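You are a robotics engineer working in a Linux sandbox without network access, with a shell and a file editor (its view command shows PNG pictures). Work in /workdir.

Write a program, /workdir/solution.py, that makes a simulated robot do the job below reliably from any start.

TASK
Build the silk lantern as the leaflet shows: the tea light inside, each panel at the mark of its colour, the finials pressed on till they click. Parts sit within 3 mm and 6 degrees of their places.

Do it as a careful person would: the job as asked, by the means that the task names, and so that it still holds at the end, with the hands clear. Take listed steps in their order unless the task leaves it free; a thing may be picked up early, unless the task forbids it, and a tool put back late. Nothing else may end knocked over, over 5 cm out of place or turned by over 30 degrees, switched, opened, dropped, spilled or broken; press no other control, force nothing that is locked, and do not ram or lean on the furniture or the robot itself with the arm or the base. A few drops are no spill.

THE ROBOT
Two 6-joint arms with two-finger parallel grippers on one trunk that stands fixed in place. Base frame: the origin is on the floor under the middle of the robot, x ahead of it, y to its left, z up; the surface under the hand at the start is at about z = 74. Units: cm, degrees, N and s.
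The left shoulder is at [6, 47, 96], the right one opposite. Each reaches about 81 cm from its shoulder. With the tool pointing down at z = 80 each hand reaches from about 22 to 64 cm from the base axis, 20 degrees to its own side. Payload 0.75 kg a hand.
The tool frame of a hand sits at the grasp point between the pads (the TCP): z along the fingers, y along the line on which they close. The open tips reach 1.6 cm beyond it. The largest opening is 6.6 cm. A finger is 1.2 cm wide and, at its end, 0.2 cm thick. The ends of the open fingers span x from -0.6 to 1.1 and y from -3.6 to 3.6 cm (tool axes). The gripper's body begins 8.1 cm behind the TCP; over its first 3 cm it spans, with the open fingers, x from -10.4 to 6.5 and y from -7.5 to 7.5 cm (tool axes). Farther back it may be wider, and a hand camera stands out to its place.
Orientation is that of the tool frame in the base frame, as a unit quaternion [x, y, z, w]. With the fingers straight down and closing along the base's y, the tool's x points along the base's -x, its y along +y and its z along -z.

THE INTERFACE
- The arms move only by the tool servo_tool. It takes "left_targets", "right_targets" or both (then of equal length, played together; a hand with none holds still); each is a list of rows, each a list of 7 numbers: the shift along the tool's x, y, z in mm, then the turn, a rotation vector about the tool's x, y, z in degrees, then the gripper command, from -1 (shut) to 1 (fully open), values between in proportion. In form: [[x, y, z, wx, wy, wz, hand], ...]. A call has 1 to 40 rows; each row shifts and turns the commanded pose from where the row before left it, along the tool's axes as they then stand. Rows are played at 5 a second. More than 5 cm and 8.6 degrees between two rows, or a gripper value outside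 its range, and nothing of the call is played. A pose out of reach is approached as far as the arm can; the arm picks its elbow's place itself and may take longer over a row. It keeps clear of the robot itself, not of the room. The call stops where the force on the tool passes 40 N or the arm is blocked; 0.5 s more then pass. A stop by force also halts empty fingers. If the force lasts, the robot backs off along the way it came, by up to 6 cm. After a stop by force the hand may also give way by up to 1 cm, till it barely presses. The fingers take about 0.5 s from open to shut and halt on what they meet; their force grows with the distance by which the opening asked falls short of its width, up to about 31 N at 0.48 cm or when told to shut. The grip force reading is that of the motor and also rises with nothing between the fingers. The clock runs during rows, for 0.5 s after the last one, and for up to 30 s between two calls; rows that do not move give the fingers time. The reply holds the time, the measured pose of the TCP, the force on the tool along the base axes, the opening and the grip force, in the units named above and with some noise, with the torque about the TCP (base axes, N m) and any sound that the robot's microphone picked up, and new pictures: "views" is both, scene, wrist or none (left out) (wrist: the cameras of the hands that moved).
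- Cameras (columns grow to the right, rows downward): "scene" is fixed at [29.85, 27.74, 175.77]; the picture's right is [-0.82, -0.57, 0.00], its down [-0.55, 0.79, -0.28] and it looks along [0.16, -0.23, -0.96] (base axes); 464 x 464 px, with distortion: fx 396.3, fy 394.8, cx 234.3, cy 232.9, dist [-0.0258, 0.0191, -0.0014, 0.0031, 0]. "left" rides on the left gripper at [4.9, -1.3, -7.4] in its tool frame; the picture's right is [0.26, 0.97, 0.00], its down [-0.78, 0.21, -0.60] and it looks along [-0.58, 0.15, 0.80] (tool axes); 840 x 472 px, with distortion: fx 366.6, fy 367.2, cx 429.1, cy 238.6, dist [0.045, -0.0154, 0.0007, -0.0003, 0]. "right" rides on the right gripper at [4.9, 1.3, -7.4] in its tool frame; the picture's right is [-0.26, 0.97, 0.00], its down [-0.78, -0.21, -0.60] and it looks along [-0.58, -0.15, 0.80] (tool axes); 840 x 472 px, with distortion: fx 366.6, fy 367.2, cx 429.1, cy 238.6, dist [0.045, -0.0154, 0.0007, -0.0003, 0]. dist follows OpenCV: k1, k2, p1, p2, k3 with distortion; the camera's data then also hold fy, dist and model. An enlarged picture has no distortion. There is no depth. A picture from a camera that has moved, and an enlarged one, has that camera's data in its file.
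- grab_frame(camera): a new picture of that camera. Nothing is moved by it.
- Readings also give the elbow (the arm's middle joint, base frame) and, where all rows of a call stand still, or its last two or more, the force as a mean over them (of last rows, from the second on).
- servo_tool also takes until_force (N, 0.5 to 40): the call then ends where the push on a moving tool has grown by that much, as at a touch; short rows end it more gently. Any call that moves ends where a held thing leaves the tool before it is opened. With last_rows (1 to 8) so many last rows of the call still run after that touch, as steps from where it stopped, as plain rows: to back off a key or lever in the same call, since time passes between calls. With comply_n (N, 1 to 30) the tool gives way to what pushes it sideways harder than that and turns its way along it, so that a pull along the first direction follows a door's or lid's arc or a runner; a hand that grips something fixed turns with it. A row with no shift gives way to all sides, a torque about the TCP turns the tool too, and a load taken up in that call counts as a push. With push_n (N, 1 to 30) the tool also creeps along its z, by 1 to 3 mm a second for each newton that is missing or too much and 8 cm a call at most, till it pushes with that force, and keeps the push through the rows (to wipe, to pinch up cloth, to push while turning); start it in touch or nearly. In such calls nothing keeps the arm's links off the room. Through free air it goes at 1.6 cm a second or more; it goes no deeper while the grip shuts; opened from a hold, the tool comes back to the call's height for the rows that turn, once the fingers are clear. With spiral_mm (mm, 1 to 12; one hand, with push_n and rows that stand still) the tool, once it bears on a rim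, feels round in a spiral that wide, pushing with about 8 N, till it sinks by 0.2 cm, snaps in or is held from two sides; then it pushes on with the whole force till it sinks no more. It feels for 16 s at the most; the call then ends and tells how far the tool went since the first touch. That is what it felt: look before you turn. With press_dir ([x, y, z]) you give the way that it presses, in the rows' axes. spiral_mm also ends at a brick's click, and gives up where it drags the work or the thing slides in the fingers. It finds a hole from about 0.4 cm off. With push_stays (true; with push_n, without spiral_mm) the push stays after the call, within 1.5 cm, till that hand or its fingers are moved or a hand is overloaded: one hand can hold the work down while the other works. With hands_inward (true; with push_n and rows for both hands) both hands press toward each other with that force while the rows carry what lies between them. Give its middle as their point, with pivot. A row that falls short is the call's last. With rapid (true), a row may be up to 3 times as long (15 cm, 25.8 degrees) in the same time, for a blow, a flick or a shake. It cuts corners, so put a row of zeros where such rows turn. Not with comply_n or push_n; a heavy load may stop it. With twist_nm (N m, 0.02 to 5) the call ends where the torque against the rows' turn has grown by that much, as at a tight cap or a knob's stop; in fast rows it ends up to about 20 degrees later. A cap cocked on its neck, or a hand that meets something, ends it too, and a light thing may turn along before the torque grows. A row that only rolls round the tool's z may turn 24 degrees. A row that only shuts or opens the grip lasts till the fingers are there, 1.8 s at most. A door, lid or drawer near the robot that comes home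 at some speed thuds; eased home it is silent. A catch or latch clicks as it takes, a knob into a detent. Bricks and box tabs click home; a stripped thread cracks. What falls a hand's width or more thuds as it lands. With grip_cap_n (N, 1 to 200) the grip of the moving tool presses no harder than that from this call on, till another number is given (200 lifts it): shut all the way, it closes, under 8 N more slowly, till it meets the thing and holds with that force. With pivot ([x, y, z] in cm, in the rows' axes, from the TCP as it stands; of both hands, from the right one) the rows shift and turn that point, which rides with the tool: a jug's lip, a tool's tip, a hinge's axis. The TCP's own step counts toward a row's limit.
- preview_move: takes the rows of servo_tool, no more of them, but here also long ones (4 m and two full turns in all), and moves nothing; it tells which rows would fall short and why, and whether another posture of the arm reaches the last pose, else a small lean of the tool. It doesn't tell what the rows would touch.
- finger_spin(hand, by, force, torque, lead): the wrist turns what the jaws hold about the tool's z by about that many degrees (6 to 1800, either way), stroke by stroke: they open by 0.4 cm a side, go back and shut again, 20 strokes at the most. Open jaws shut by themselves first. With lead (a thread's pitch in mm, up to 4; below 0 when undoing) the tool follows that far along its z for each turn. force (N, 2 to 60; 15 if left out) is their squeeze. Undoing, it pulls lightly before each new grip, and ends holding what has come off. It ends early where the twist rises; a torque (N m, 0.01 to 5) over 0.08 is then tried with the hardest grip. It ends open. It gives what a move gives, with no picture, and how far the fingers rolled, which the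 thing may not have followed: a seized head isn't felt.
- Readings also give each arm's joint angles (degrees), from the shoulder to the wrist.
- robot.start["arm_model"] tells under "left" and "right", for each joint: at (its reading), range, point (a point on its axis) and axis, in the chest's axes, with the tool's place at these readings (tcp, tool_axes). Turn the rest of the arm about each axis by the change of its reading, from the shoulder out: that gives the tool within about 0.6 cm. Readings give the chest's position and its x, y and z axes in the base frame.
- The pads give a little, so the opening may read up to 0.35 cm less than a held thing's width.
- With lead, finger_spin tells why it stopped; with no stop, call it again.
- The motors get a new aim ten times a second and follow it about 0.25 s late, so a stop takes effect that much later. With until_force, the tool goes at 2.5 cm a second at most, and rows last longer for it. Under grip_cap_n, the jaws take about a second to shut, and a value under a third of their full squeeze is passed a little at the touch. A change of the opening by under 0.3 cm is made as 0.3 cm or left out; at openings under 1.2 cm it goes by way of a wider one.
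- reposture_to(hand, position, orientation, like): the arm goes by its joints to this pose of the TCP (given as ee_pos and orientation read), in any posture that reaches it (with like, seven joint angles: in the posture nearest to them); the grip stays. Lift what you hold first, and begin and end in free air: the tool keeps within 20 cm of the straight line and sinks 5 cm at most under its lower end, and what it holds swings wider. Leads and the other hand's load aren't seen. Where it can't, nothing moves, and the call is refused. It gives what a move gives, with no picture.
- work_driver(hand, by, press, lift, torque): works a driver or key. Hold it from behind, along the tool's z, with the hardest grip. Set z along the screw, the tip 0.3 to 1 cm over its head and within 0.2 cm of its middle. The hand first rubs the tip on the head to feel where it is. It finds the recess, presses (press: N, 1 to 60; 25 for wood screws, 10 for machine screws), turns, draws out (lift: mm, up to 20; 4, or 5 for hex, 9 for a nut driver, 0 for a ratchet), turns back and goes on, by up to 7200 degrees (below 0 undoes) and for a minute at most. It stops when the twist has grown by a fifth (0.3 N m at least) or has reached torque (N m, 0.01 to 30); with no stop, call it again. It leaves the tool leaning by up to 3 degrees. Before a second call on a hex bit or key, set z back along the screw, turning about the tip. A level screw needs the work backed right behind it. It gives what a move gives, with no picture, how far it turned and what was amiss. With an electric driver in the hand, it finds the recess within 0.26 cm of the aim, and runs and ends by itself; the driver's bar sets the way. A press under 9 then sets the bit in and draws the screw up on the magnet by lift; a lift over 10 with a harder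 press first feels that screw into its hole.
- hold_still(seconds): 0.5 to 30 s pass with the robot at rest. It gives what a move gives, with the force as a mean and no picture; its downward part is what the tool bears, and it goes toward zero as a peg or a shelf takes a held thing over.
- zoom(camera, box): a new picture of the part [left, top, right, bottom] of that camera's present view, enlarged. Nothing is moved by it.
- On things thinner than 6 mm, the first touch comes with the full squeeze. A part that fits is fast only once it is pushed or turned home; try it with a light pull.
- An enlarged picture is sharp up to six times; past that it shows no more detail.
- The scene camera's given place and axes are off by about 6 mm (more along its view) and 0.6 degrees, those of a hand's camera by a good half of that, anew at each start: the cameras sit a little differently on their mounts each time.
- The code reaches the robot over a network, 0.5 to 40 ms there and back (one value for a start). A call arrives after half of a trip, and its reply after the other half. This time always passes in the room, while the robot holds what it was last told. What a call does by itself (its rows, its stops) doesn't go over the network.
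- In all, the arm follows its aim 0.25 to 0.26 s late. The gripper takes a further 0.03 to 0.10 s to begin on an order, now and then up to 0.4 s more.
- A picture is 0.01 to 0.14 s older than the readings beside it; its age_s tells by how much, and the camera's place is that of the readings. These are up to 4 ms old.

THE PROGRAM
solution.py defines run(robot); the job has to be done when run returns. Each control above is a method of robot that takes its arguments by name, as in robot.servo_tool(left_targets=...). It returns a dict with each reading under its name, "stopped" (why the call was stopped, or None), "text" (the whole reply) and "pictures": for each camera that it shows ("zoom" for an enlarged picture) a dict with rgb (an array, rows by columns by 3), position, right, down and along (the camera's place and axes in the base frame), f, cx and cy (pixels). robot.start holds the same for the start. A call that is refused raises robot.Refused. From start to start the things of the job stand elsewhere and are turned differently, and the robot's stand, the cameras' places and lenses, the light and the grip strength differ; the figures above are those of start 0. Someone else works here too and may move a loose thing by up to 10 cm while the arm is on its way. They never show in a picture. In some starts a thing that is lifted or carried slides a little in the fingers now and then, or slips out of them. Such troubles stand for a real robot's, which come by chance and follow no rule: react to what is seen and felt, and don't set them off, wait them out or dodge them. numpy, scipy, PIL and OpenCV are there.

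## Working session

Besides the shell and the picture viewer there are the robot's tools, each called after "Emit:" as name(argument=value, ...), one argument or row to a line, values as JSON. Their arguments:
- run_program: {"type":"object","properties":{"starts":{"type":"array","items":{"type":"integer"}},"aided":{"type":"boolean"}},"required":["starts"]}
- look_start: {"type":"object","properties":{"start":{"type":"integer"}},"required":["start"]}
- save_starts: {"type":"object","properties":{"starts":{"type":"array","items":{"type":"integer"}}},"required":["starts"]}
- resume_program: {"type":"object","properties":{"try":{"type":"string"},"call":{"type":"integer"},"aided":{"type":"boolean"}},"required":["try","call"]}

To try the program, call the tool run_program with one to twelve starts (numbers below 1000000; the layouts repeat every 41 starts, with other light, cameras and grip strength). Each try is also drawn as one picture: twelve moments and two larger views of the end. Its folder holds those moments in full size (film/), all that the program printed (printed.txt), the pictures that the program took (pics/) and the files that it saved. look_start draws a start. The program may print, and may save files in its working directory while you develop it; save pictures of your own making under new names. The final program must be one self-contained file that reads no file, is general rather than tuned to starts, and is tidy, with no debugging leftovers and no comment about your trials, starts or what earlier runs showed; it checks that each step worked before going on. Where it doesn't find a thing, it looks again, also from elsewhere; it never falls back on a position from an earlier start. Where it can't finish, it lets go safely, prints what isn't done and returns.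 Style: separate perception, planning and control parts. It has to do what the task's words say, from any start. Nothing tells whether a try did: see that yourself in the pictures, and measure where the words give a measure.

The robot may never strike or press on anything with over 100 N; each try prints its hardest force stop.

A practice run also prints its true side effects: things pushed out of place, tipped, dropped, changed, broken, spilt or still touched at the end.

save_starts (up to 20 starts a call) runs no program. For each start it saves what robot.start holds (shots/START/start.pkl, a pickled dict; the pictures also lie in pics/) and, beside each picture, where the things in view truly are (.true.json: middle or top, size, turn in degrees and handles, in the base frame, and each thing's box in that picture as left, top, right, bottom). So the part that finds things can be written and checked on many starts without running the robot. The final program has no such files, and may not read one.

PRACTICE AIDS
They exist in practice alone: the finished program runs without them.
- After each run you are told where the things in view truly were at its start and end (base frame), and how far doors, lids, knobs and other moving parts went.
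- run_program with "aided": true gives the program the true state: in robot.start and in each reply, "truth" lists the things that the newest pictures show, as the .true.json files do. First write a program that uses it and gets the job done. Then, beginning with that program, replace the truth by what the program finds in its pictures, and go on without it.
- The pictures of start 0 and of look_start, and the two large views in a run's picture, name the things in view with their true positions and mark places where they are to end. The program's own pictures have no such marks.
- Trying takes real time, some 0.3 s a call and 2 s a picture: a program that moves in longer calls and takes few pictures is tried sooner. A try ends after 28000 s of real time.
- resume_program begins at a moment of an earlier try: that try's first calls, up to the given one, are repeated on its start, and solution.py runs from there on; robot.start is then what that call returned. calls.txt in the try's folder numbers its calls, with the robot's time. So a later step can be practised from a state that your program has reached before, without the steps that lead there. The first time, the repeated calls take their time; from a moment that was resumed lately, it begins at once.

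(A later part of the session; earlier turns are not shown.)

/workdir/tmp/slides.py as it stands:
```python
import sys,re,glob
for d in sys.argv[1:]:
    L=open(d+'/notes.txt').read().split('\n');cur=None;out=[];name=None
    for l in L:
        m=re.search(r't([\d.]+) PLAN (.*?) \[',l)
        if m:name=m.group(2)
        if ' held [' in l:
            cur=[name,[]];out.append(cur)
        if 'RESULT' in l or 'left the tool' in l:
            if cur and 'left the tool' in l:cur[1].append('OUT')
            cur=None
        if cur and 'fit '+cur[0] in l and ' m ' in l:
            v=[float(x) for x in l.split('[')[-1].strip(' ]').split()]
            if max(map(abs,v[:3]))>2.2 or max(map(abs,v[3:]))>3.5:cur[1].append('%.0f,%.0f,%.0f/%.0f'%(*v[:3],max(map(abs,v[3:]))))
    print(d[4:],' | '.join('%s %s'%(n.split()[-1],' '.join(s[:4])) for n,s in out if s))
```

Emit:
run_program(
  starts=[6179,6190,6157,6174,6177,6183,6186,6187,6188,6150],
)

```text
start 6179: the program ran to its end; ended at 1604 s after 978 calls; force stops 0; side effects: none; picture: runs/035_start6179/film.png
truly, at the start (base frame, cm): lantern base middle [47.0, 9.4, 80.3], turned -119.0 degrees; grooved post middle [44.5, -8.0, 79.5], turned -90.0 degrees; grooved post middle [51.0, -8.0, 79.5], turned -90.0 degrees; grooved post middle [44.5, -14.0, 79.5], turned -90.0 degrees; grooved post middle [51.0, -14.0, 79.5], turned -90.0 degrees; battery tea light middle [27.8, 39.5, 76.4], turned 167.0 degrees; red silk panel middle [41.2, 30.9, 79.3], turned -89.0 degrees; blue silk panel middle [52.2, 31.0, 79.3], turned -89.0 degrees; black silk panel middle [46.7, 31.0, 79.3], turned -89.0 degrees; yellow silk panel middle [35.7, 30.8, 79.3], turned -89.0 degrees; lantern top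 frame middle [33.2, -15.5, 76.4], turned -90.0 degrees; gold finial middle [42.7, -18.3, 75.8], turned -79.0 degrees; gold finial middle [47.7, -21.2, 75.8], turned 140.0 degrees; gold finial middle [39.7, -28.9, 74.9], turned 21.0 degrees; gold finial middle [48.4, -24.8, 75.8], turned -91.0 degrees; post board middle [40.0, -15.5, 75.2], turned -90.0 degrees
truly, at the end (base frame, cm): lantern base middle [26.1, 5.4, 80.3], turned -82.0 degrees; grooved post middle [31.8, 1.2, 80.1], turned 8.0 degrees; grooved post middle [21.9, -0.3, 80.1], turned -82.0 degrees; grooved post middle [30.4, 11.1, 80.1], turned -81.0 degrees; grooved post middle [20.5, 9.6, 80.1], turned 9.0 degrees; battery tea light middle [26.1, 5.4, 77.1], turned 179.0 degrees; red silk panel middle [21.2, 4.6, 80.3], turned 98.0 degrees; blue silk panel middle [26.9, 0.4, 80.3], turned 8.0 degrees; black silk panel middle [31.1, 6.1, 80.3], turned 99.0 degrees; yellow silk panel middle [25.4, 10.3, 80.3], turned 8.0 degrees; lantern top frame middle [26.1, 5.4, 85.3], turned -172.0 degrees; gold finial middle [20.4, 9.6, 86.8], turned -42.0 degrees; gold finial middle [31.8, 1.1, 86.8], turned -143.0 degrees; gold finial middle [21.9, -0.3, 86.8], turned -69.0 degrees; gold finial middle [30.3, 11.0, 86.8], turned -124.0 degrees; panel board middle [41.1, 30.9, 75.3], turned -89.0 degrees
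Trouble: the finial is not where it was
The lantern is built.
calls 978 pictures 221 t 1604.4 real 2243 s, in calls 1740 s

start 6190: the program ran to its end; ended at 1916 s after 1286 calls; force stops 0; side effects: none; picture: runs/035_start6190/film.png
truly, at the start (base frame, cm): lantern base middle [55.5, -3.2, 80.3], turned -1.0 degrees; grooved post middle [52.2, -17.3, 79.5], turned -92.0 degrees; grooved post middle [58.7, -17.6, 79.5], turned -92.0 degrees; grooved post middle [52.0, -23.3, 79.5], turned -92.0 degrees; grooved post middle [58.5, -23.6, 79.5], turned -92.0 degrees; battery tea light middle [35.8, 17.9, 76.4], turned -3.0 degrees; red silk panel middle [50.8, 20.0, 79.3], turned -76.0 degrees; blue silk panel middle [61.5, 22.6, 79.3], turned -76.0 degrees; black silk panel middle [56.1, 21.3, 79.3], turned -76.0 degrees; yellow silk panel middle [45.5, 18.7, 79.3], turned -76.0 degrees; lantern top frame middle [40.6, -24.3, 76.4], turned -92.0 degrees; gold finial middle [52.1, -26.9, 75.8], turned -116.0 degrees; gold finial middle [59.3, -32.0, 75.8], turned -79.0 degrees; gold finial middle [54.1, -35.9, 75.8], turned -108.0 degrees; gold finial middle [60.5, -36.0, 75.8], turned -155.0 degrees; post board middle [47.4, -24.6, 75.2], turned -92.0 degrees
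truly, at the end (base frame, cm): lantern base middle [37.9, -3.1, 80.3], turned -7.0 degrees; grooved post middle [42.3, -8.7, 80.1], turned 173.0 degrees; grooved post middle [43.5, 1.3, 80.1], turned 175.0 degrees; battery tea light middle [37.9, -3.0, 77.1], turned 148.0 degrees; blue silk panel middle [43.0, -3.6, 80.3], turned -97.0 degrees; black silk panel middle [38.6, 1.9, 80.3], turned -8.0 degrees; lantern top frame middle [37.9, -3.1, 85.3], turned 173.0 degrees; gold finial middle [33.6, 2.5, 86.8], turned -41.0 degrees; gold finial middle [42.3, -8.6, 86.8], turned -36.0 degrees; gold finial middle [43.5, 1.3, 86.8], turned -15.0 degrees; gold finial middle [32.3, -7.4, 86.8], turned -49.0 degrees; post board middle [47.4, -24.6, 75.2], turned -92.0 degrees; panel board middle [50.9, 20.0, 75.3], turned -76.0 degrees
Trouble: the hand does not settle
Trouble: the yellow panel has moved in the fingers
Trouble: the yellow panel has moved in the fingers
Trouble: the hand does not settle
Trouble: no way to bring a red panel to its place
The lantern is built.
calls 1286 pictures 241 t 1916.3 real 2614 s, in calls 2116 s

start 6157: the program ran to its end; ended at 1573 s after 977 calls; force stops 0; side effects: none; picture: runs/035_start6157/film.png
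truly, at the start (base frame, cm): lantern base middle [44.9, 0.0, 80.3], turned 170.0 degrees; grooved post middle [52.6, -18.2, 79.5], turned -83.0 degrees; grooved post middle [59.1, -17.5, 79.5], turned -83.0 degrees; grooved post middle [53.3, -24.2, 79.5], turned -83.0 degrees; grooved post middle [59.8, -23.4, 79.5], turned -83.0 degrees; battery tea light middle [37.2, 27.3, 76.5], turned 80.0 degrees; red silk panel middle [51.4, 21.0, 79.3], turned -96.0 degrees; blue silk panel middle [62.4, 19.9, 79.3], turned -96.0 degrees; black silk panel middle [56.9, 20.5, 79.3], turned -96.0 degrees; yellow silk panel middle [46.0, 21.5, 79.3], turned -96.0 degrees; lantern top frame middle [42.3, -27.0, 76.4], turned -83.0 degrees; gold finial middle [54.5, -29.8, 75.8], turned 97.0 degrees; gold finial middle [58.6, -31.0, 75.8], turned 26.0 degrees; gold finial middle [52.9, -34.1, 75.8], turned 142.0 degrees; gold finial middle [60.8, -34.1, 75.8], turned 97.0 degrees; panel board middle [51.6, 21.0, 75.3], turned -96.0 degrees
truly, at the end (base frame, cm): lantern base middle [38.2, 3.8, 80.3], turned -173.0 degrees; grooved post middle [43.8, -0.5, 80.1], turned -173.0 degrees; grooved post middle [32.7, 8.2, 80.1], turned 7.0 degrees; grooved post middle [42.6, 9.4, 80.1], turned -173.0 degrees; grooved post middle [33.8, -1.7, 80.1], turned 7.0 degrees; battery tea light middle [38.3, 3.8, 77.1], turned -175.0 degrees; red silk panel middle [37.6, 8.8, 80.3], turned 7.0 degrees; blue silk panel middle [33.3, 3.2, 80.3], turned -83.0 degrees; black silk panel middle [38.9, -1.1, 80.3], turned 7.0 degrees; yellow silk panel middle [43.2, 4.4, 80.3], turned 97.0 degrees; lantern top frame middle [38.2, 3.8, 85.3], turned -173.0 degrees; gold finial middle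 [42.6, 9.4, 86.8], turned 179.0 degrees; gold finial middle [43.8, -0.5, 86.8], turned 93.0 degrees; gold finial middle [33.9, -1.8, 86.8], turned 110.0 degrees; gold finial middle [32.7, 8.2, 86.8], turned 85.0 degrees; post board middle [49.0, -26.2, 75.2], turned -83.0 degrees
Trouble: the black panel is not where it was
The lantern is built.
calls 977 pictures 217 t 1572.7 real 2257 s, in calls 1775 s

start 6174: the program ran to its end; ended at 1796 s after 1159 calls; force stops 0; side effects: none; picture: runs/035_start6174/film.png
truly, at the start (base frame, cm): lantern base middle [54.5, 9.4, 80.3], turned -137.0 degrees; grooved post middle [54.5, -8.0, 79.5], turned -90.0 degrees; grooved post middle [61.0, -8.0, 79.5], turned -90.0 degrees; grooved post middle [54.5, -14.0, 79.5], turned -90.0 degrees; grooved post middle [61.0, -14.0, 79.5], turned -90.0 degrees; battery tea light middle [35.0, 32.8, 76.5], turned 114.0 degrees; red silk panel middle [50.4, 32.7, 79.3], turned -107.0 degrees; blue silk panel middle [60.9, 29.4, 79.3], turned -107.0 degrees; black silk panel middle [55.7, 31.1, 79.3], turned -107.0 degrees; yellow silk panel middle [45.2, 34.3, 79.3], turned -107.0 degrees; lantern top frame middle [43.2, -15.5, 76.4], turned -90.0 degrees; gold finial middle [55.0, -19.7, 75.8], turned 90.0 degrees; gold finial middle [63.4, -21.3, 75.8], turned -166.0 degrees; gold finial middle [54.4, -28.9, 74.9], turned 177.0 degrees; gold finial middle [62.9, -28.7, 74.9], turned -160.0 degrees; panel board middle [50.6, 32.6, 75.3], turned -107.0 degrees
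truly, at the end (base frame, cm): lantern base middle [39.2, 5.7, 80.3], turned -72.0 degrees; grooved post middle [45.5, 2.5, 80.1], turned -71.0 degrees; grooved post middle [36.0, -0.6, 80.1], turned 18.0 degrees; grooved post middle [42.4, 12.0, 80.1], turned 109.0 degrees; grooved post middle [32.9, 8.9, 80.1], turned 20.0 degrees; battery tea light middle [39.3, 5.7, 77.1], turned 88.0 degrees; blue silk panel middle [40.7, 0.9, 80.3], turned 18.0 degrees; black silk panel middle [43.9, 7.3, 80.3], turned -72.0 degrees; yellow silk panel middle [37.6, 10.5, 80.3], turned 18.0 degrees; lantern top frame middle [39.1, 5.7, 85.3], turned -72.0 degrees; gold finial middle [42.4, 12.0, 86.8], turned -175.0 degrees; gold finial middle [45.5, 2.5, 86.8], turned -150.0 degrees; gold finial middle [32.9, 8.9, 86.8], turned -57.0 degrees; gold finial middle [62.9, -28.7, 74.9], turned -160.0 degrees; panel board middle [50.5, 32.7, 75.3], turned -107.0 degrees; post board middle [50.0, -15.5, 75.2], turned -90.0 degrees
Trouble: no way to bring a finial to its place
Trouble: no way to bring a finial to its place
Trouble: no way to bring a finial to its place
Trouble: no way to bring a finial to its place
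Trouble: no way to bring a finial to its place
Trouble: no way to bring a finial to its place
Trouble: no way to bring a finial to its place
Trouble: no way to bring a finial to its place
Trouble: no way to bring a finial to its place
Trouble: no way to bring a finial to its place
Trouble: no way to bring a finial to its place
Trouble: no way to bring a finial to its place
Trouble: no way to bring a finial to its place
Trouble: no way to bring a finial to its place
Trouble: no way to bring a finial to its place
Not done: finial (not in place)
calls 1159 pictures 236 t 1796.1 real 2755 s, in calls 1926 s

start 6177: the program ran to its end; ended at 1680 s after 1085 calls; force stops 0; side effects: none; picture: runs/035_start6177/film.png
truly, at the start (base frame, cm): lantern base middle [54.3, 10.8, 80.3], turned -77.0 degrees; grooved post middle [55.8, -7.8, 79.5], turned -101.0 degrees; grooved post middle [62.2, -9.1, 79.5], turned -101.0 degrees; grooved post middle [54.6, -13.7, 79.5], turned -101.0 degrees; grooved post middle [61.0, -15.0, 79.5], turned -101.0 degrees; battery tea light middle [34.7, 36.9, 76.3], turned 99.0 degrees; red silk panel middle [51.4, 33.1, 79.3], turned -78.0 degrees; blue silk panel middle [62.2, 35.5, 79.3], turned -78.0 degrees; black silk panel middle [56.8, 34.3, 79.3], turned -78.0 degrees; yellow silk panel middle [46.1, 31.9, 79.3], turned -78.0 degrees; lantern top frame middle [43.2, -13.0, 76.4], turned -101.0 degrees; gold finial middle [54.0, -19.4, 75.8], turned 79.0 degrees; gold finial middle [58.6, -18.6, 75.8], turned 151.0 degrees; gold finial middle [52.6, -22.8, 75.8], turned 12.0 degrees; gold finial middle [60.2, -27.7, 75.8], turned -86.0 degrees; panel board middle [51.6, 33.1, 75.3], turned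 -78.0 degrees
truly, at the end (base frame, cm): lantern base middle [39.3, 8.9, 80.3], turned -116.0 degrees; grooved post middle [45.9, 11.1, 80.1], turned -25.0 degrees; battery tea light middle [39.3, 8.8, 77.1], turned -130.0 degrees; black silk panel middle [43.7, 6.7, 80.3], turned -116.0 degrees; yellow silk panel middle [41.5, 13.3, 80.3], turned 154.0 degrees; lantern top frame middle [39.3, 8.8, 85.3], turned -116.0 degrees; gold finial middle [37.0, 15.6, 86.8], turned 52.0 degrees; gold finial middle [32.6, 6.6, 86.8], turned -177.0 degrees; gold finial middle [46.0, 11.1, 86.8], turned 102.0 degrees; gold finial middle [41.5, 2.2, 86.8], turned -26.0 degrees; panel board middle [51.7, 33.1, 75.3], turned -78.0 degrees; post board middle [49.8, -14.4, 75.2], turned -101.0 degrees
Trouble: the finial is not where it was
The lantern is built.
calls 1085 pictures 232 t 1680.5 real 2336 s, in calls 1826 s

start 6183: the program ran to its end; ended at 1687 s after 1088 calls; force stops 0; side effects: lantern light broken; picture: runs/035_start6183/film.png
truly, at the start (base frame, cm): lantern base middle [48.1, -3.1, 80.3], turned -73.0 degrees; grooved post middle [53.3, -20.1, 79.5], turned -94.0 degrees; grooved post middle [59.8, -20.6, 79.5], turned -94.0 degrees; grooved post middle [52.9, -26.1, 79.5], turned -94.0 degrees; grooved post middle [59.4, -26.6, 79.5], turned -94.0 degrees; battery tea light middle [38.6, 15.8, 76.7], turned -152.0 degrees; red silk panel middle [51.0, 17.1, 79.3], turned -98.0 degrees; blue silk panel middle [61.9, 15.6, 79.3], turned -98.0 degrees; black silk panel middle [56.5, 16.4, 79.3], turned -98.0 degrees; yellow silk panel middle [45.6, 17.9, 79.3], turned -98.0 degrees; lantern top frame middle [41.5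, -26.8, 76.4], turned -94.0 degrees; gold finial middle [53.9, -34.3, 75.8], turned -57.0 degrees; gold finial middle [60.4, -32.4, 75.8], turned -17.0 degrees; gold finial middle [46.2, -42.7, 75.0], turned -85.0 degrees; gold finial middle [61.4, -41.3, 74.9], turned -158.0 degrees; panel board middle [51.2, 17.1, 75.3], turned -98.0 degrees
truly, at the end (base frame, cm): lantern base middle [38.9, -0.8, 80.3], turned -102.0 degrees; grooved post middle [35.0, 5.1, 80.1], turned -11.0 degrees; grooved post middle [32.9, -4.7, 80.1], turned -101.0 degrees; grooved post middle [44.8, 3.1, 80.1], turned -100.0 degrees; grooved post middle [42.8, -6.7, 80.1], turned -12.0 degrees; battery tea light middle [38.8, -0.8, 77.1], turned -24.0 degrees; red silk panel middle [34.0, 0.2, 80.3], turned -102.0 degrees; blue silk panel middle [37.9, -5.7, 80.3], turned -11.0 degrees; yellow silk panel middle [39.9, 4.1, 80.3], turned -12.0 degrees; lantern top frame middle [38.8, -0.9, 85.3], turned 168.0 degrees; gold finial middle [35.0, 5.1, 86.8], turned -61.0 degrees; gold finial middle [42.8, -6.7, 86.8], turned 2.0 degrees; gold finial middle [44.8, 3.1, 86.8], turned -132.0 degrees; gold finial middle [33.0, -4.7, 86.8], turned -108.0 degrees; post board middle [48.3, -27.3, 75.2], turned -94.0 degrees; panel board middle [50.8, 17.3, 75.3], turned -97.0 degrees
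Trouble: the tea light has moved in the fingers
Trouble: the finial is not where it was
The lantern is built.
calls 1088 pictures 224 t 1687.0 real 2274 s, in calls 1782 s

start 6186: the program ran to its end; ended at 1801 s after 1201 calls; force stops 0; side effects: none; picture: runs/035_start6186/film.png
truly, at the start (base frame, cm): lantern base middle [44.1, 11.5, 80.3], turned 4.0 degrees; grooved post middle [56.9, -6.3, 79.5], turned -94.0 degrees; grooved post middle [63.4, -6.8, 79.5], turned -94.0 degrees; grooved post middle [56.5, -12.3, 79.5], turned -94.0 degrees; grooved post middle [63.0, -12.8, 79.5], turned -94.0 degrees; battery tea light middle [40.2, 31.3, 76.7], turned 106.0 degrees; red silk panel middle [50.2, 30.5, 79.3], turned -83.0 degrees; blue silk panel middle [61.1, 31.8, 79.3], turned -83.0 degrees; black silk panel middle [55.7, 31.1, 79.3], turned -83.0 degrees; yellow silk panel middle [44.8, 29.8, 79.3], turned -83.0 degrees; lantern top frame middle [45.1, -12.9, 76.4], turned -94.0 degrees; gold finial middle [56.5, -18.0, 75.8], turned 86.0 degrees; gold finial middle [62.3, -18.4, 75.8], turned 86.0 degrees; gold finial middle [53.9, -27.9, 75.0], turned -42.0 degrees; gold finial middle [61.9, -23.4, 75.8], turned 86.0 degrees; panel board middle [50.3, 30.5, 75.3], turned -83.0 degrees
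truly, at the end (base frame, cm): lantern base middle [38.0, 7.9, 80.3], turned -7.0 degrees; grooved post middle [33.6, 13.5, 80.1], turned -7.0 degrees; grooved post middle [32.4, 3.5, 80.1], turned -7.0 degrees; grooved post middle [43.5, 12.3, 80.1], turned 83.0 degrees; grooved post middle [42.3, 2.3, 80.1], turned -6.0 degrees; battery tea light middle [37.9, 7.9, 77.1], turned -174.0 degrees; red silk panel middle [37.3, 2.9, 80.3], turned -7.0 degrees; blue silk panel middle [42.8, 7.3, 80.3], turned -97.0 degrees; black silk panel middle [38.5, 12.9, 80.3], turned -7.0 degrees; yellow silk panel middle [33.0, 8.5, 80.3], turned 83.0 degrees; lantern top frame middle [37.9, 7.9, 85.3], turned -97.0 degrees; gold finial middle [43.5, 12.3, 86.8], turned 74.0 degrees; gold finial middle [42.3, 2.3, 86.8], turned 120.0 degrees; gold finial middle [33.6, 13.5, 86.8], turned -42.0 degrees; gold finial middle [32.4, 3.6, 86.8], turned 177.0 degrees; panel board middle [50.2, 30.5, 75.3], turned -83.0 degrees
The lantern is built.
calls 1201 pictures 237 t 1800.9 real 2520 s, in calls 2021 s

start 6187: the program ran to its end; ended at 1947 s after 1216 calls; force stops 0; side effects: none; picture: runs/035_start6187/film.png
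truly, at the start (base frame, cm): lantern base middle [57.1, -4.2, 80.3], turned -117.0 degrees; grooved post middle [57.2, -21.3, 79.5], turned -91.0 degrees; grooved post middle [63.7, -21.4, 79.5], turned -91.0 degrees; grooved post middle [57.1, -27.3, 79.5], turned -91.0 degrees; grooved post middle [63.6, -27.4, 79.5], turned -91.0 degrees; battery tea light middle [45.3, 23.4, 76.7], turned -11.0 degrees; red silk panel middle [55.9, 16.7, 79.3], turned -98.0 degrees; blue silk panel middle [66.8, 15.3, 79.3], turned -98.0 degrees; black silk panel middle [61.3, 16.0, 79.3], turned -98.0 degrees; yellow silk panel middle [50.4, 17.4, 79.3], turned -98.0 degrees; lantern top frame middle [45.8, -28.7, 76.4], turned -91.0 degrees; gold finial middle [57.6, -33.0, 75.8], turned 89.0 degrees; gold finial middle [63.4, -33.1, 75.8], turned 89.0 degrees; gold finial middle [61.9, -42.7, 75.0], turned 161.0 degrees; gold finial middle [69.9, -41.3, 75.0], turned 17.0 degrees; panel board middle [56.0, 16.7, 75.3], turned -98.0 degrees
truly, at the end (base frame, cm): lantern base middle [48.1, -5.8, 80.3], turned -62.0 degrees; grooved post middle [54.8, -7.8, 80.1], turned -62.0 degrees; grooved post middle [46.1, -12.6, 80.1], turned -62.0 degrees; grooved post middle [50.1, 0.9, 80.1], turned -61.0 degrees; grooved post middle [41.3, -3.8, 80.1], turned 28.0 degrees; battery tea light middle [48.1, -5.8, 77.1], turned -148.0 degrees; red silk panel middle [43.7, -8.2, 80.3], turned -61.0 degrees; blue silk panel middle [50.5, -10.2, 80.3], turned 29.0 degrees; black silk panel middle [52.4, -3.4, 80.3], turned -62.0 degrees; lantern top frame middle [48.0, -5.9, 85.3], turned -62.0 degrees; gold finial middle [50.1, 1.0, 86.8], turned 65.0 degrees; gold finial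 middle [54.8, -7.8, 86.8], turned 114.0 degrees; gold finial middle [41.3, -3.8, 86.8], turned 152.0 degrees; gold finial middle [46.0, -12.6, 86.8], turned 17.0 degrees; post board middle [52.6, -28.7, 75.2], turned -91.0 degrees
Trouble: no way to bring a tea light to its place
Trouble: no way to bring a tea light to its place
The lantern is built.
calls 1216 pictures 247 t 1946.9 real 2546 s, in calls 2020 s

start 6188: the program ran to its end; ended at 1905 s after 1261 calls; force stops 0; side effects: none; picture: runs/035_start6188/film.png
truly, at the start (base frame, cm): lantern base middle [54.2, 13.0, 80.3], turned -1.0 degrees; grooved post middle [54.8, -6.3, 79.5], turned -96.0 degrees; grooved post middle [61.3, -7.1, 79.5], turned -96.0 degrees; grooved post middle [54.2, -12.3, 79.5], turned -96.0 degrees; grooved post middle [60.7, -13.0, 79.5], turned -96.0 degrees; battery tea light middle [42.6, 39.0, 76.7], turned 102.0 degrees; red silk panel middle [51.6, 32.5, 79.3], turned -91.0 degrees; blue silk panel middle [62.6, 32.4, 79.3], turned -91.0 degrees; black silk panel middle [57.1, 32.4, 79.3], turned -91.0 degrees; yellow silk panel middle [46.1, 32.6, 79.3], turned -91.0 degrees; lantern top frame middle [42.8, -12.6, 76.4], turned -96.0 degrees; gold finial middle [54.1, -18.0, 75.8], turned 84.0 degrees; gold finial middle [59.8, -18.7, 75.8], turned 84.0 degrees; gold finial middle [56.3, -28.1, 75.0], turned -123.0 degrees; gold finial middle [65.1, -28.4, 75.0], turned 10.0 degrees; panel board middle [51.7, 32.5, 75.3], turned -91.0 degrees
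truly, at the end (base frame, cm): lantern base middle [37.9, 7.8, 80.3], turned 2.0 degrees; grooved post middle [32.8, 12.6, 80.1], turned 2.0 degrees; grooved post middle [33.2, 2.7, 80.2], turned 2.0 degrees; grooved post middle [43.2, 3.1, 80.1], turned 2.0 degrees; battery tea light middle [37.9, 7.8, 77.1], turned -67.0 degrees; red silk panel middle [38.1, 2.8, 80.3], turned 2.0 degrees; black silk panel middle [37.7, 12.8, 80.3], turned 2.0 degrees; yellow silk panel middle [32.9, 7.6, 80.3], turned -88.0 degrees; lantern top frame middle [37.9, 7.8, 85.3], turned 3.0 degrees; gold finial middle [42.7, 13.0, 86.8], turned 80.0 degrees; gold finial middle [32.7, 12.6, 86.8], turned 88.0 degrees; gold finial middle [43.1, 3.0, 86.8], turned -145.0 degrees; gold finial middle [33.1, 2.6, 86.8], turned 70.0 degrees; panel board middle [51.6, 32.5, 75.3], turned -91.0 degrees
The lantern is built.
calls 1261 pictures 252 t 1905.4 real 2830 s, in calls 2317 s

start 6150: the program ran to its end; ended at 1808 s after 1158 calls; force stops 0; side effects: none; picture: runs/035_start6150/film.png
truly, at the start (base frame, cm): lantern base middle [47.6, -0.8, 80.3], turned -178.0 degrees; grooved post middle [50.7, -18.0, 79.5], turned -92.0 degrees; grooved post middle [57.2, -18.2, 79.5], turned -92.0 degrees; grooved post middle [50.5, -24.0, 79.5], turned -92.0 degrees; grooved post middle [57.0, -24.2, 79.5], turned -92.0 degrees; battery tea light middle [30.7, 17.6, 76.4], turned 99.0 degrees; red silk panel middle [45.8, 25.4, 79.3], turned -89.0 degrees; blue silk panel middle [56.8, 25.6, 79.3], turned -89.0 degrees; black silk panel middle [51.3, 25.5, 79.3], turned -89.0 degrees; yellow silk panel middle [40.3, 25.3, 79.3], turned -89.0 degrees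; lantern top frame middle [39.1, -25.1, 76.4], turned -92.0 degrees; gold finial middle [52.0, -28.3, 75.8], turned 79.0 degrees; gold finial middle [56.6, -29.9, 75.8], turned 88.0 degrees; gold finial middle [52.7, -35.8, 75.8], turned -164.0 degrees; gold finial middle [60.7, -35.8, 74.9], turned -90.0 degrees; panel board middle [45.9, 25.4, 75.3], turned -89.0 degrees
truly, at the end (base frame, cm): lantern base middle [34.3, 4.4, 80.3], turned -170.0 degrees; grooved post middle [28.6, 8.5, 80.1], turned 10.0 degrees; grooved post middle [38.4, 10.2, 80.1], turned -80.0 degrees; grooved post middle [40.1, 0.3, 80.1], turned -170.0 degrees; battery tea light middle [34.3, 4.5, 77.1], turned -64.0 degrees; red silk panel middle [33.5, 9.3, 80.3], turned 10.0 degrees; black silk panel middle [35.2, -0.5, 80.3], turned 10.0 degrees; yellow silk panel middle [39.2, 5.3, 80.3], turned -80.0 degrees; lantern top frame middle [34.3, 4.4, 85.3], turned -170.0 degrees; gold finial middle [40.1, 0.4, 86.8], turned -9.0 degrees; gold finial middle [28.6, 8.5, 86.8], turned -142.0 degrees; gold finial middle [38.4, 10.2, 86.8], turned 171.0 degrees; gold finial middle [30.3, -1.4, 86.8], turned -28.0 degrees; post board middle [45.9, -25.3, 75.2], turned -92.0 degrees; panel board middle [45.7, 25.5, 75.3], turned -89.0 degrees
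Trouble: the hand does not settle
Trouble: the blue panel has moved in the fingers
The lantern is built.
calls 1158 pictures 232 t 1807.8 real 2604 s, in calls 2084 s
```

```bash
cd /workdir/runs; n=$(grep -n "PLAN tea light" 035_start6183/notes.txt | head -1 | cut -d: -f1); m=$(grep -n "PLAN post" 035_start6183/notes.txt | head -1 | cut -d: -f1); sed -n "$((n-3)),${m}p" 035_start6183/notes.txt | cut -c1-150 | grep -v "fit base" | head -120
```

```text
44 t121.0 slid [ 1.31  0.77  0.01  0.    0.   -0.21]
55 t155.9 STUDY tea light [38.25 16.12 75.82] True [38.33 16.1  75.72] 0.7 [(1.03, 1), (0.97, 1), (0.07, 90), (0.07, 90), (0.04, 90)] []
55 t155.9 CHECKPOINT 
55 t155.9 PLAN tea light [38.33 16.1  75.72] left tilt -0.0 [0.3 0.  2.5] 0 1.17
58 t167.5   fit tea light m 0.87 seen 476 like 0.75 sur 0 [ 0.6 -0.1  0.2 -0.  -0.2  0. ]
58 t167.5 drift [ 0.02 -0.01  0.01] [-0.  -0.1  0. ]
60 t170.0   fit tea light m 0.87 seen 562 like 0.85 sur 0 [ 0.  -0.  -0.1  0.   0.3  0. ]
60 t170.0 drift [ 0.03 -0.01  0.  ] [ 0.  0. -0.]
61 t171.6 reach [-0.2  1.  -7. ] [ 2.7 -2.2  3.6]
62 t172.5 reach [ 0.7 -0.  -2.6] [ 0.4 -0.6  3.6]
63 t173.4 reach [ 0.8  0.2 -0.5] [ 2.1 -0.8  2.8]
64 t174.6 gap 3.42
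64 t174.6 held [-1.1  0.7  0.2  0.  -0.3  0.2]
68 t187.1   fit tea light m 0.50 seen 440 like 0.64 sur 3 [-0.2 -0.5  0.1  0.6  0.7 -0. ]
70 t190.5   fit tea light m 0.48 seen 436 like 0.62 sur 5 [-0.1  0.2 -0.   1.1  0.6  0. ]
70 t190.5 TROUBLE the tea light has moved in the fingers
70 t190.5 CHECKPOINT 
70 t190.5 PLAN tea light [38.2  -1.24 79.39] left tilt 1.15 [ 0.24 -0.04  2.49] 0 0.93
73 t205.2   fit tea light m 0.60 seen 399 like 0.91 sur 2 [-0.1  5.6 -6.5  6.8 -1.6  0. ]
75 t208.9   fit tea light m 0.77 seen 266 like 0.77 sur 20 [-1.2  2.4 -2.8  4.4  2.9 -0.5]
77 t211.6   fit tea light m 0.79 seen 265 like 0.77 sur 1 [-0.5 -0.2 -0.2 -0.9  1.8 -0.4]
77 t211.6 home [-0.7  0.8 11.3  0.  -1.1  0.4]
79 t214.5 home [-1.1  0.2 11.5 -0.2  0.1 -0. ]
80 t215.3 home [-0.6  0.1  9.8 -0.2  0.2 -0. ]
81 t216.0 home [-0.2  0.1  7.3 -0.2  0.2 -0. ]
82 t216.8 home [ 0.   0.2  4.9 -0.3  0.2 -0. ]
83 t217.5 home [-0.7  0.2  3.8 -0.1  0.3 -0.1]
84 t218.2 home [-1.2  0.2  3.2 -0.   0.4  0.1]
85 t219.0 home [ 1.6  1.1 -0.5 -0.3  0.3  0.4]
87 t221.6 home [-3.  -0.5 15.4  0.1 -0.2 -0.3]
88 t222.4 home [-5.2 -0.7 15.4  0.5  0.2 -0.4]
89 t223.1 home [-4.6 -0.3 12.6  0.5  0.3 -0.3]
90 t223.8 home [-2.7  0.5 10.5  0.3  0.1 -0.3]
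91 t224.6 home [-0.8  0.2  7.   0.1  0.1 -0.3]
92 t225.3 home [-0.6  0.3  5.8  0.2  0.1 -0.4]
93 t226.1 home [-0.7  0.1  4.5  0.3  0.3 -0.3]
94 t226.8 home [-0.9  0.1  4.1  0.4  0.3 -0.3]
95 t227.5 home [ 0.1 -0.1  2.3  0.3  0.3 -0.3]
96 t228.3 home [ 0.6 -0.   1.   0.3  0.4 -0. ]
97 t229.2 thread [ 0.2 -0.1  0.8 -0.5 -0.5  0. ] [ 1.5 -1.8  1.8] 1.8
98 t230.1 thread [ 0.2  0.3 -0.2 -0.4 -0.5  0. ] [-0.6  0.5  2.1] 1.8
99 t231.1 thread [ 0.4 -0.2 -1.3 -0.5 -0.6  0. ] [-0.8  0.2  3.2] 1.8
100 t232.0 thread [ 0.8 -0.9 -2.4 -0.7 -0.7  0.1] [ 1.1 -1.2  3.2] 1.8
101 t232.9 thread [ 0.9 -1.3 -3.9 -0.8 -0.8  0. ] [ 1.  -1.9  2.9] 1.8
103 t234.4   fit tea light m 0.85 seen 274 like 0.80 sur 4 [ 0.4 -0.9  1.4 -1.  -1.5  0.3]
103 t234.4 entered [-1.1 -3.9 -4.  -1.7 -1.8 -1.6] [-0.1  -1.01  3.49]
106 t238.8   fit tea light m 0.77 seen 261 like 0.79 sur 8 [-0.4  0.4 -0.8 -0.7  1.4 -0.3]
106 t238.8 home [-1.1  0.5 12.8  0.5 -0.5  0.2]
107 t240.1 home [-1.   0.3 12.2  0.4 -0.5  0.2]
108 t240.8 home [-1.7 -0.2 11.5  0.6 -0.4  0.1]
109 t241.6 home [-0.4 -0.1  8.7  0.5 -0.4  0.1]
110 t242.3 home [-0.7 -0.4  7.   0.6 -0.3 -0. ]
111 t243.1 home [-0.7 -0.5  5.6  0.6 -0.3 -0. ]
112 t243.8 home [-0.4  0.5  4.   0.7 -0.2  0.2]
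113 t244.5 home [-0.1  0.9  3.2  0.8 -0.2  0.3]
114 t245.3 home [-0.1  1.   2.9  0.7 -0.2  0.3]
115 t246.0 home [-0.   0.9  2.4  0.8 -0.2  0.5]
116 t246.7 home [ 0.1  0.9  2.2  0.7 -0.2  0.5]
117 t247.5 home [ 0.2  0.9  2.1  0.7 -0.2  0.6]
118 t248.2 home [ 0.4  0.5  1.8  0.7 -0.3  0.6]
119 t249.2 thread [ 0.1 -0.   1.4 -0.9  0.1 -0.6] [-0.5 -2.3  4.7] 3.5
120 t250.1 thread [ 1.   0.3 -0.5 -0.9  0.1 -0.6] [ 0.6 -3.4  3.6] 3.5
121 t251.0 thread [ 1.6  0.6 -3.  -0.9  0.1 -0.6] [ 0.2 -2.3  3.9] 3.5
123 t252.7   fit tea light m 0.86 seen 274 like 0.80 sur 2 [ 0.3 -0.6  1.  -0.6 -1.   0.2]
123 t252.7 entered [-0.8 -1.3 -5.4 -1.3 -0.4 -2.7] [-0.94  0.22  3.78]
126 t256.1   fit tea light m 0.88 seen 272 like 0.81 sur 0 [ 0.2 -0.1  0.4 -0.  -0.7  0.1]
126 t256.1 lowered [-0.7 -1.9 -1.9 -1.4 -1.  -2.9] [-1.57  1.07  7.67]
130 t260.6   fit tea light m 0.92 seen 315 like 0.93 sur 2 [-0.6 -0.2 -1.6 -0.  -0.4 -0. ]
130 t260.6 RESULT False tea light [ 0.57 -0.69  0.19] []
130 t260.6 CHECKPOINT 
130 t260.6 PLAN post [ 52.86 -25.57  79.44] right tilt 30.0 [0.63 0.   8.7 ] 0 2.96
```

```bash
cd /workdir/runs; grep -E "STUDY|PLAN finial|TROUBLE|slide" 035_start6174/notes.txt | cut -c1-200 | head -24; cat ../tmp/q2.py; for d in 035_*; do echo "$d $(grep -E 'PLAN top frame' $d/notes.txt | cut -d']' -f2-3 | tr '\n' ';') $(grep -c 'left the tool' $d/notes.txt)"; done; python ../tmp/slides.py 035_* | sed 's/panel[^|]*|//g'
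```

```text
40 t120.7 slide left [39.14  5.19] -175.59 21.36
67 t197.1 STUDY tea light [35.95 32.88 75.65] True [32.27 25.82 75.02] 0.78 [(1.0, 1), (0.38, 118), (0.37, 61), (0.36, 62), (0.34, 55)] []
101 t256.6 slide left [39.26  5.96] -164.15 28.51
941 t1423.6 STUDY finial [ 55.54 -19.7   75.58] True [ 55.52 -19.73  75.77] 0.03 [(1.09, 0), (0.46, 94), (0.46, 92), (0.45, 130), (0.17, 90)] []
950 t1447.9 STUDY finial [ 54.85 -28.89  74.87] True [ 54.89 -28.89  74.81] 90.75 [(1.0, 91), (1.0, 90), (0.97, 91), (0.95, 91), (0.5, 0)] []
959 t1481.4 STUDY finial [ 63.96 -21.37  75.61] True [ 63.92 -21.32  75.78] 0.06 [(1.07, 0), (0.56, 86), (0.46, 91), (0.16, 90), (0.16, 125)] []
969 t1505.2 STUDY finial [ 63.29 -28.42  74.84] True [ 63.37 -28.71  74.78] 90.58 [(0.97, 91), (0.96, 90), (0.95, 91), (0.46, 90), (0.18, 0)] []
969 t1505.2 PLAN finial [ 55.51 -19.73  75.77] right tilt -45.0 [-0.6   0.    1.93] 0 4.65
1046 t1611.2 PLAN finial [ 63.92 -21.33  75.78] right tilt -20.0 [-0.08  0.    2.  ] 0 1.62
1094 t1675.8 PLAN finial [ 54.9  -28.89  74.81] right tilt -45.0 [-0.6   0.    1.93] 0 4.77
1157 t1757.6 TROUBLE no way to bring a finial to its place
1157 t1757.6 TROUBLE no way to bring a finial to its place
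1157 t1757.6 TROUBLE no way to bring a finial to its place
1157 t1757.6 TROUBLE no way to bring a finial to its place
1157 t1757.6 TROUBLE no way to bring a finial to its place
1157 t1757.6 TROUBLE no way to bring a finial to its place
1157 t1757.6 TROUBLE no way to bring a finial to its place
1157 t1757.6 TROUBLE no way to bring a finial to its place
1157 t1757.6 TROUBLE no way to bring a finial to its place
1157 t1757.6 TROUBLE no way to bring a finial to its place
1157 t1757.6 TROUBLE no way to bring a finial to its place
1157 t1757.6 TROUBLE no way to bring a finial to its place
1157 t1757.6 TROUBLE no way to bring a finial to its place
1157 t1757.6 TROUBLE no way to bring a finial to its place
exec(open('/workdir/dev/dv.py').read())
def why(b,th,tool,opening,rise,floor):
    sc=b.scene;balls=Gripper.balls(opening);out=[]
    poses=[('at',tool),*(('back%.1f'%k,backed(tool,k)) for k in (1.5,3,HOVER)),*(('up%.1f'%h,raised(tool,h)) for h in np.arange(rise,0,-2.5))]
    for nm,p in poses:
        for t in sc.known():
            if t is th:continue
            o=Obstacles([(t.shape.boxes,t.pose())]);o.centres,o.axes,o.halves=o.centres[:-3],o.axes[:-3],o.halves[:-3]
            r=o.room(balls,p,0)
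            if r<=0:out.append('%s:%s %.2f'%(nm,t.name,r))
        o=Obstacles([]);r=o.room(balls,p,0)
        if r<=0:out.append('%s:robot %.2f'%(nm,r))
        r=np.min(carry(p,balls[:,:3])[:,2]-balls[:,3])-floor
        if r<=0:out.append('%s:floor %.2f'%(nm,r))
    return out
for r in map(int,sys.argv[1:]):
    b=last_state('030_start%d'%r);sc,pl=b.scene,b.planner;things=b.to_do()[0];th=([t for t in things if t.parent] or things)[0];seat=b.seats(things)[0]
    h=HANDLING[th.kind];g=np.array([a for a,_ in h.grasps]);print('==',r,th.name,th.centre(),'base',sc.base.centre(),yaw_of(sc.base.pose())/DEG,'goal',(sc.base.pose()@seat)[:3,3],'held',bool(th.parent))
    print([(t.name,t.centre().round(1).tolist()) for t in sc.known() if t.parent is not sc.base])
    for nm,pose,rise in (('pick',th.pose(),h.lift),('put',sc.base.pose()@seat,pl.headroom(th))):
      tools=(pose@th.shape.symmetries)[:,None]@g;floor=(carry(pose,th.shape.point)[:,2]).min()
      for l in sc.limbs.values():
        c=pl.effort(l,tools,rise);seen=set()
        for v,k in zip(*np.unravel_index(np.argsort(c,axis=None),c.shape)):
            if np.isfinite(c[v,k]) and k not in seen:
                seen.add(k);print('  ',nm,l.name,'%.0f:%.1f'%(np.arctan2(-g[k][0,2],-g[k][2,2])/DEG,c[v,k]),why(b,th,tools[v,k],h.opening,rise,floor)[:4])
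035_start6150  right tilt -0.0 [0.3  5.1  0.85] 0 0.07; 0
035_start6157  right tilt -0.0 [0.3  5.1  0.85] 0 0.5; 0
035_start6174  right tilt 10.0 [ 0.44 -5.1   0.78] 0 0.98; 0
035_start6177  right tilt -20.0 [-0.01  5.1   0.9 ] 0 3.15; 0
035_start6179  right tilt -0.0 [0.3  5.1  0.85] 0 0.02; 0
035_start6183  right tilt -0.0 [0.3  5.1  0.85] 0 0.03; 0
035_start6186  right tilt -20.0 [-0.01  5.1   0.9 ] 0 2.07; 0
035_start6187  right tilt -0.0 [ 0.3  -5.1   0.85] 0 0.06; 0
035_start6188  right tilt 10.0 [0.44 5.1  0.78] 0 1.94; 0
035_start6190  right tilt -0.0 [0.3  5.1  0.85] 0 0.02; 0
start6150 post 2,-1,0/2 |    finial -1,-0,1/11 -1,-0,1/8
start6157 post -6,3,-0/0 | post 0,-2,-1/1 |   finial 2,2,-1/5 | finial -1,-0,1/6 | finial -0,-1,0/4 2,3,-2/2 | finial 2,1,-4/2
start6174 post -1,-3,-8/6 0,2,6/5 -0,-1,-0/5 0,1,-0/5 | post -1,-2,-2/2 |  finial -1,2,-1/6 0,-1,0/4
start6177 post 1,2,0/1 2,-2,-1/1 | post 2,-1,-3/0 | post -1,3,1/1 | post -2,-0,1/1 |    frame 0,-0,0/4 | finial -0,-1,-2/3
start6179 post -2,-4,4/1 -1,-3,-0/2 | post -3,-0,3/2 | post -3,-2,1/2 -1,2,0/2 |   frame -5,-0,-0/0 | finial -2,-1,-1/2 -1,-1,-0/6
start6183 light -0,6,-6/7 -1,2,-3/4 | post 3,-1,1/2 | post 1,-1,-3/1 |    finial -2,-1,-1/4 | finial 1,3,1/5
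start6186 post 0,2,1/2 |    finial 0,2,-1/4
start6187 post -0,-3,-1/2 -0,2,-1/4 -1,3,-0/2 |    finial -1,-1,-3/3
start6188 post -3,-4,1/0 | post -3,-1,-1/2 |    finial -1,-2,1/5 -0,-2,-2/4 | finial 0,1,-1/4
start6190 post 2,2,1/2 |   panel -0,3,-0/2
```

```bash
cd /workdir; ls; wc -l src/*.py; df -h . | tail -1; ls runs | tail -15
```

```text
dev
pics
runs
shots
solution.py
src
start0
tmp
   162 src/a_geometry.py
   289 src/b_shapes.py
   300 src/c_perception.py
   244 src/d_scene.py
   313 src/e_eyes.py
   495 src/f_planning.py
   221 src/g_control.py
   508 src/h_task.py
  2532 total
/dev/vda        252G   40G   42G  49% /
032_start6190
033_start6179
033_start6190
034_start6179
034_start6190
035_start6150
035_start6157
035_start6174
035_start6177
035_start6179
035_start6183
035_start6186
035_start6187
035_start6188
035_start6190
```

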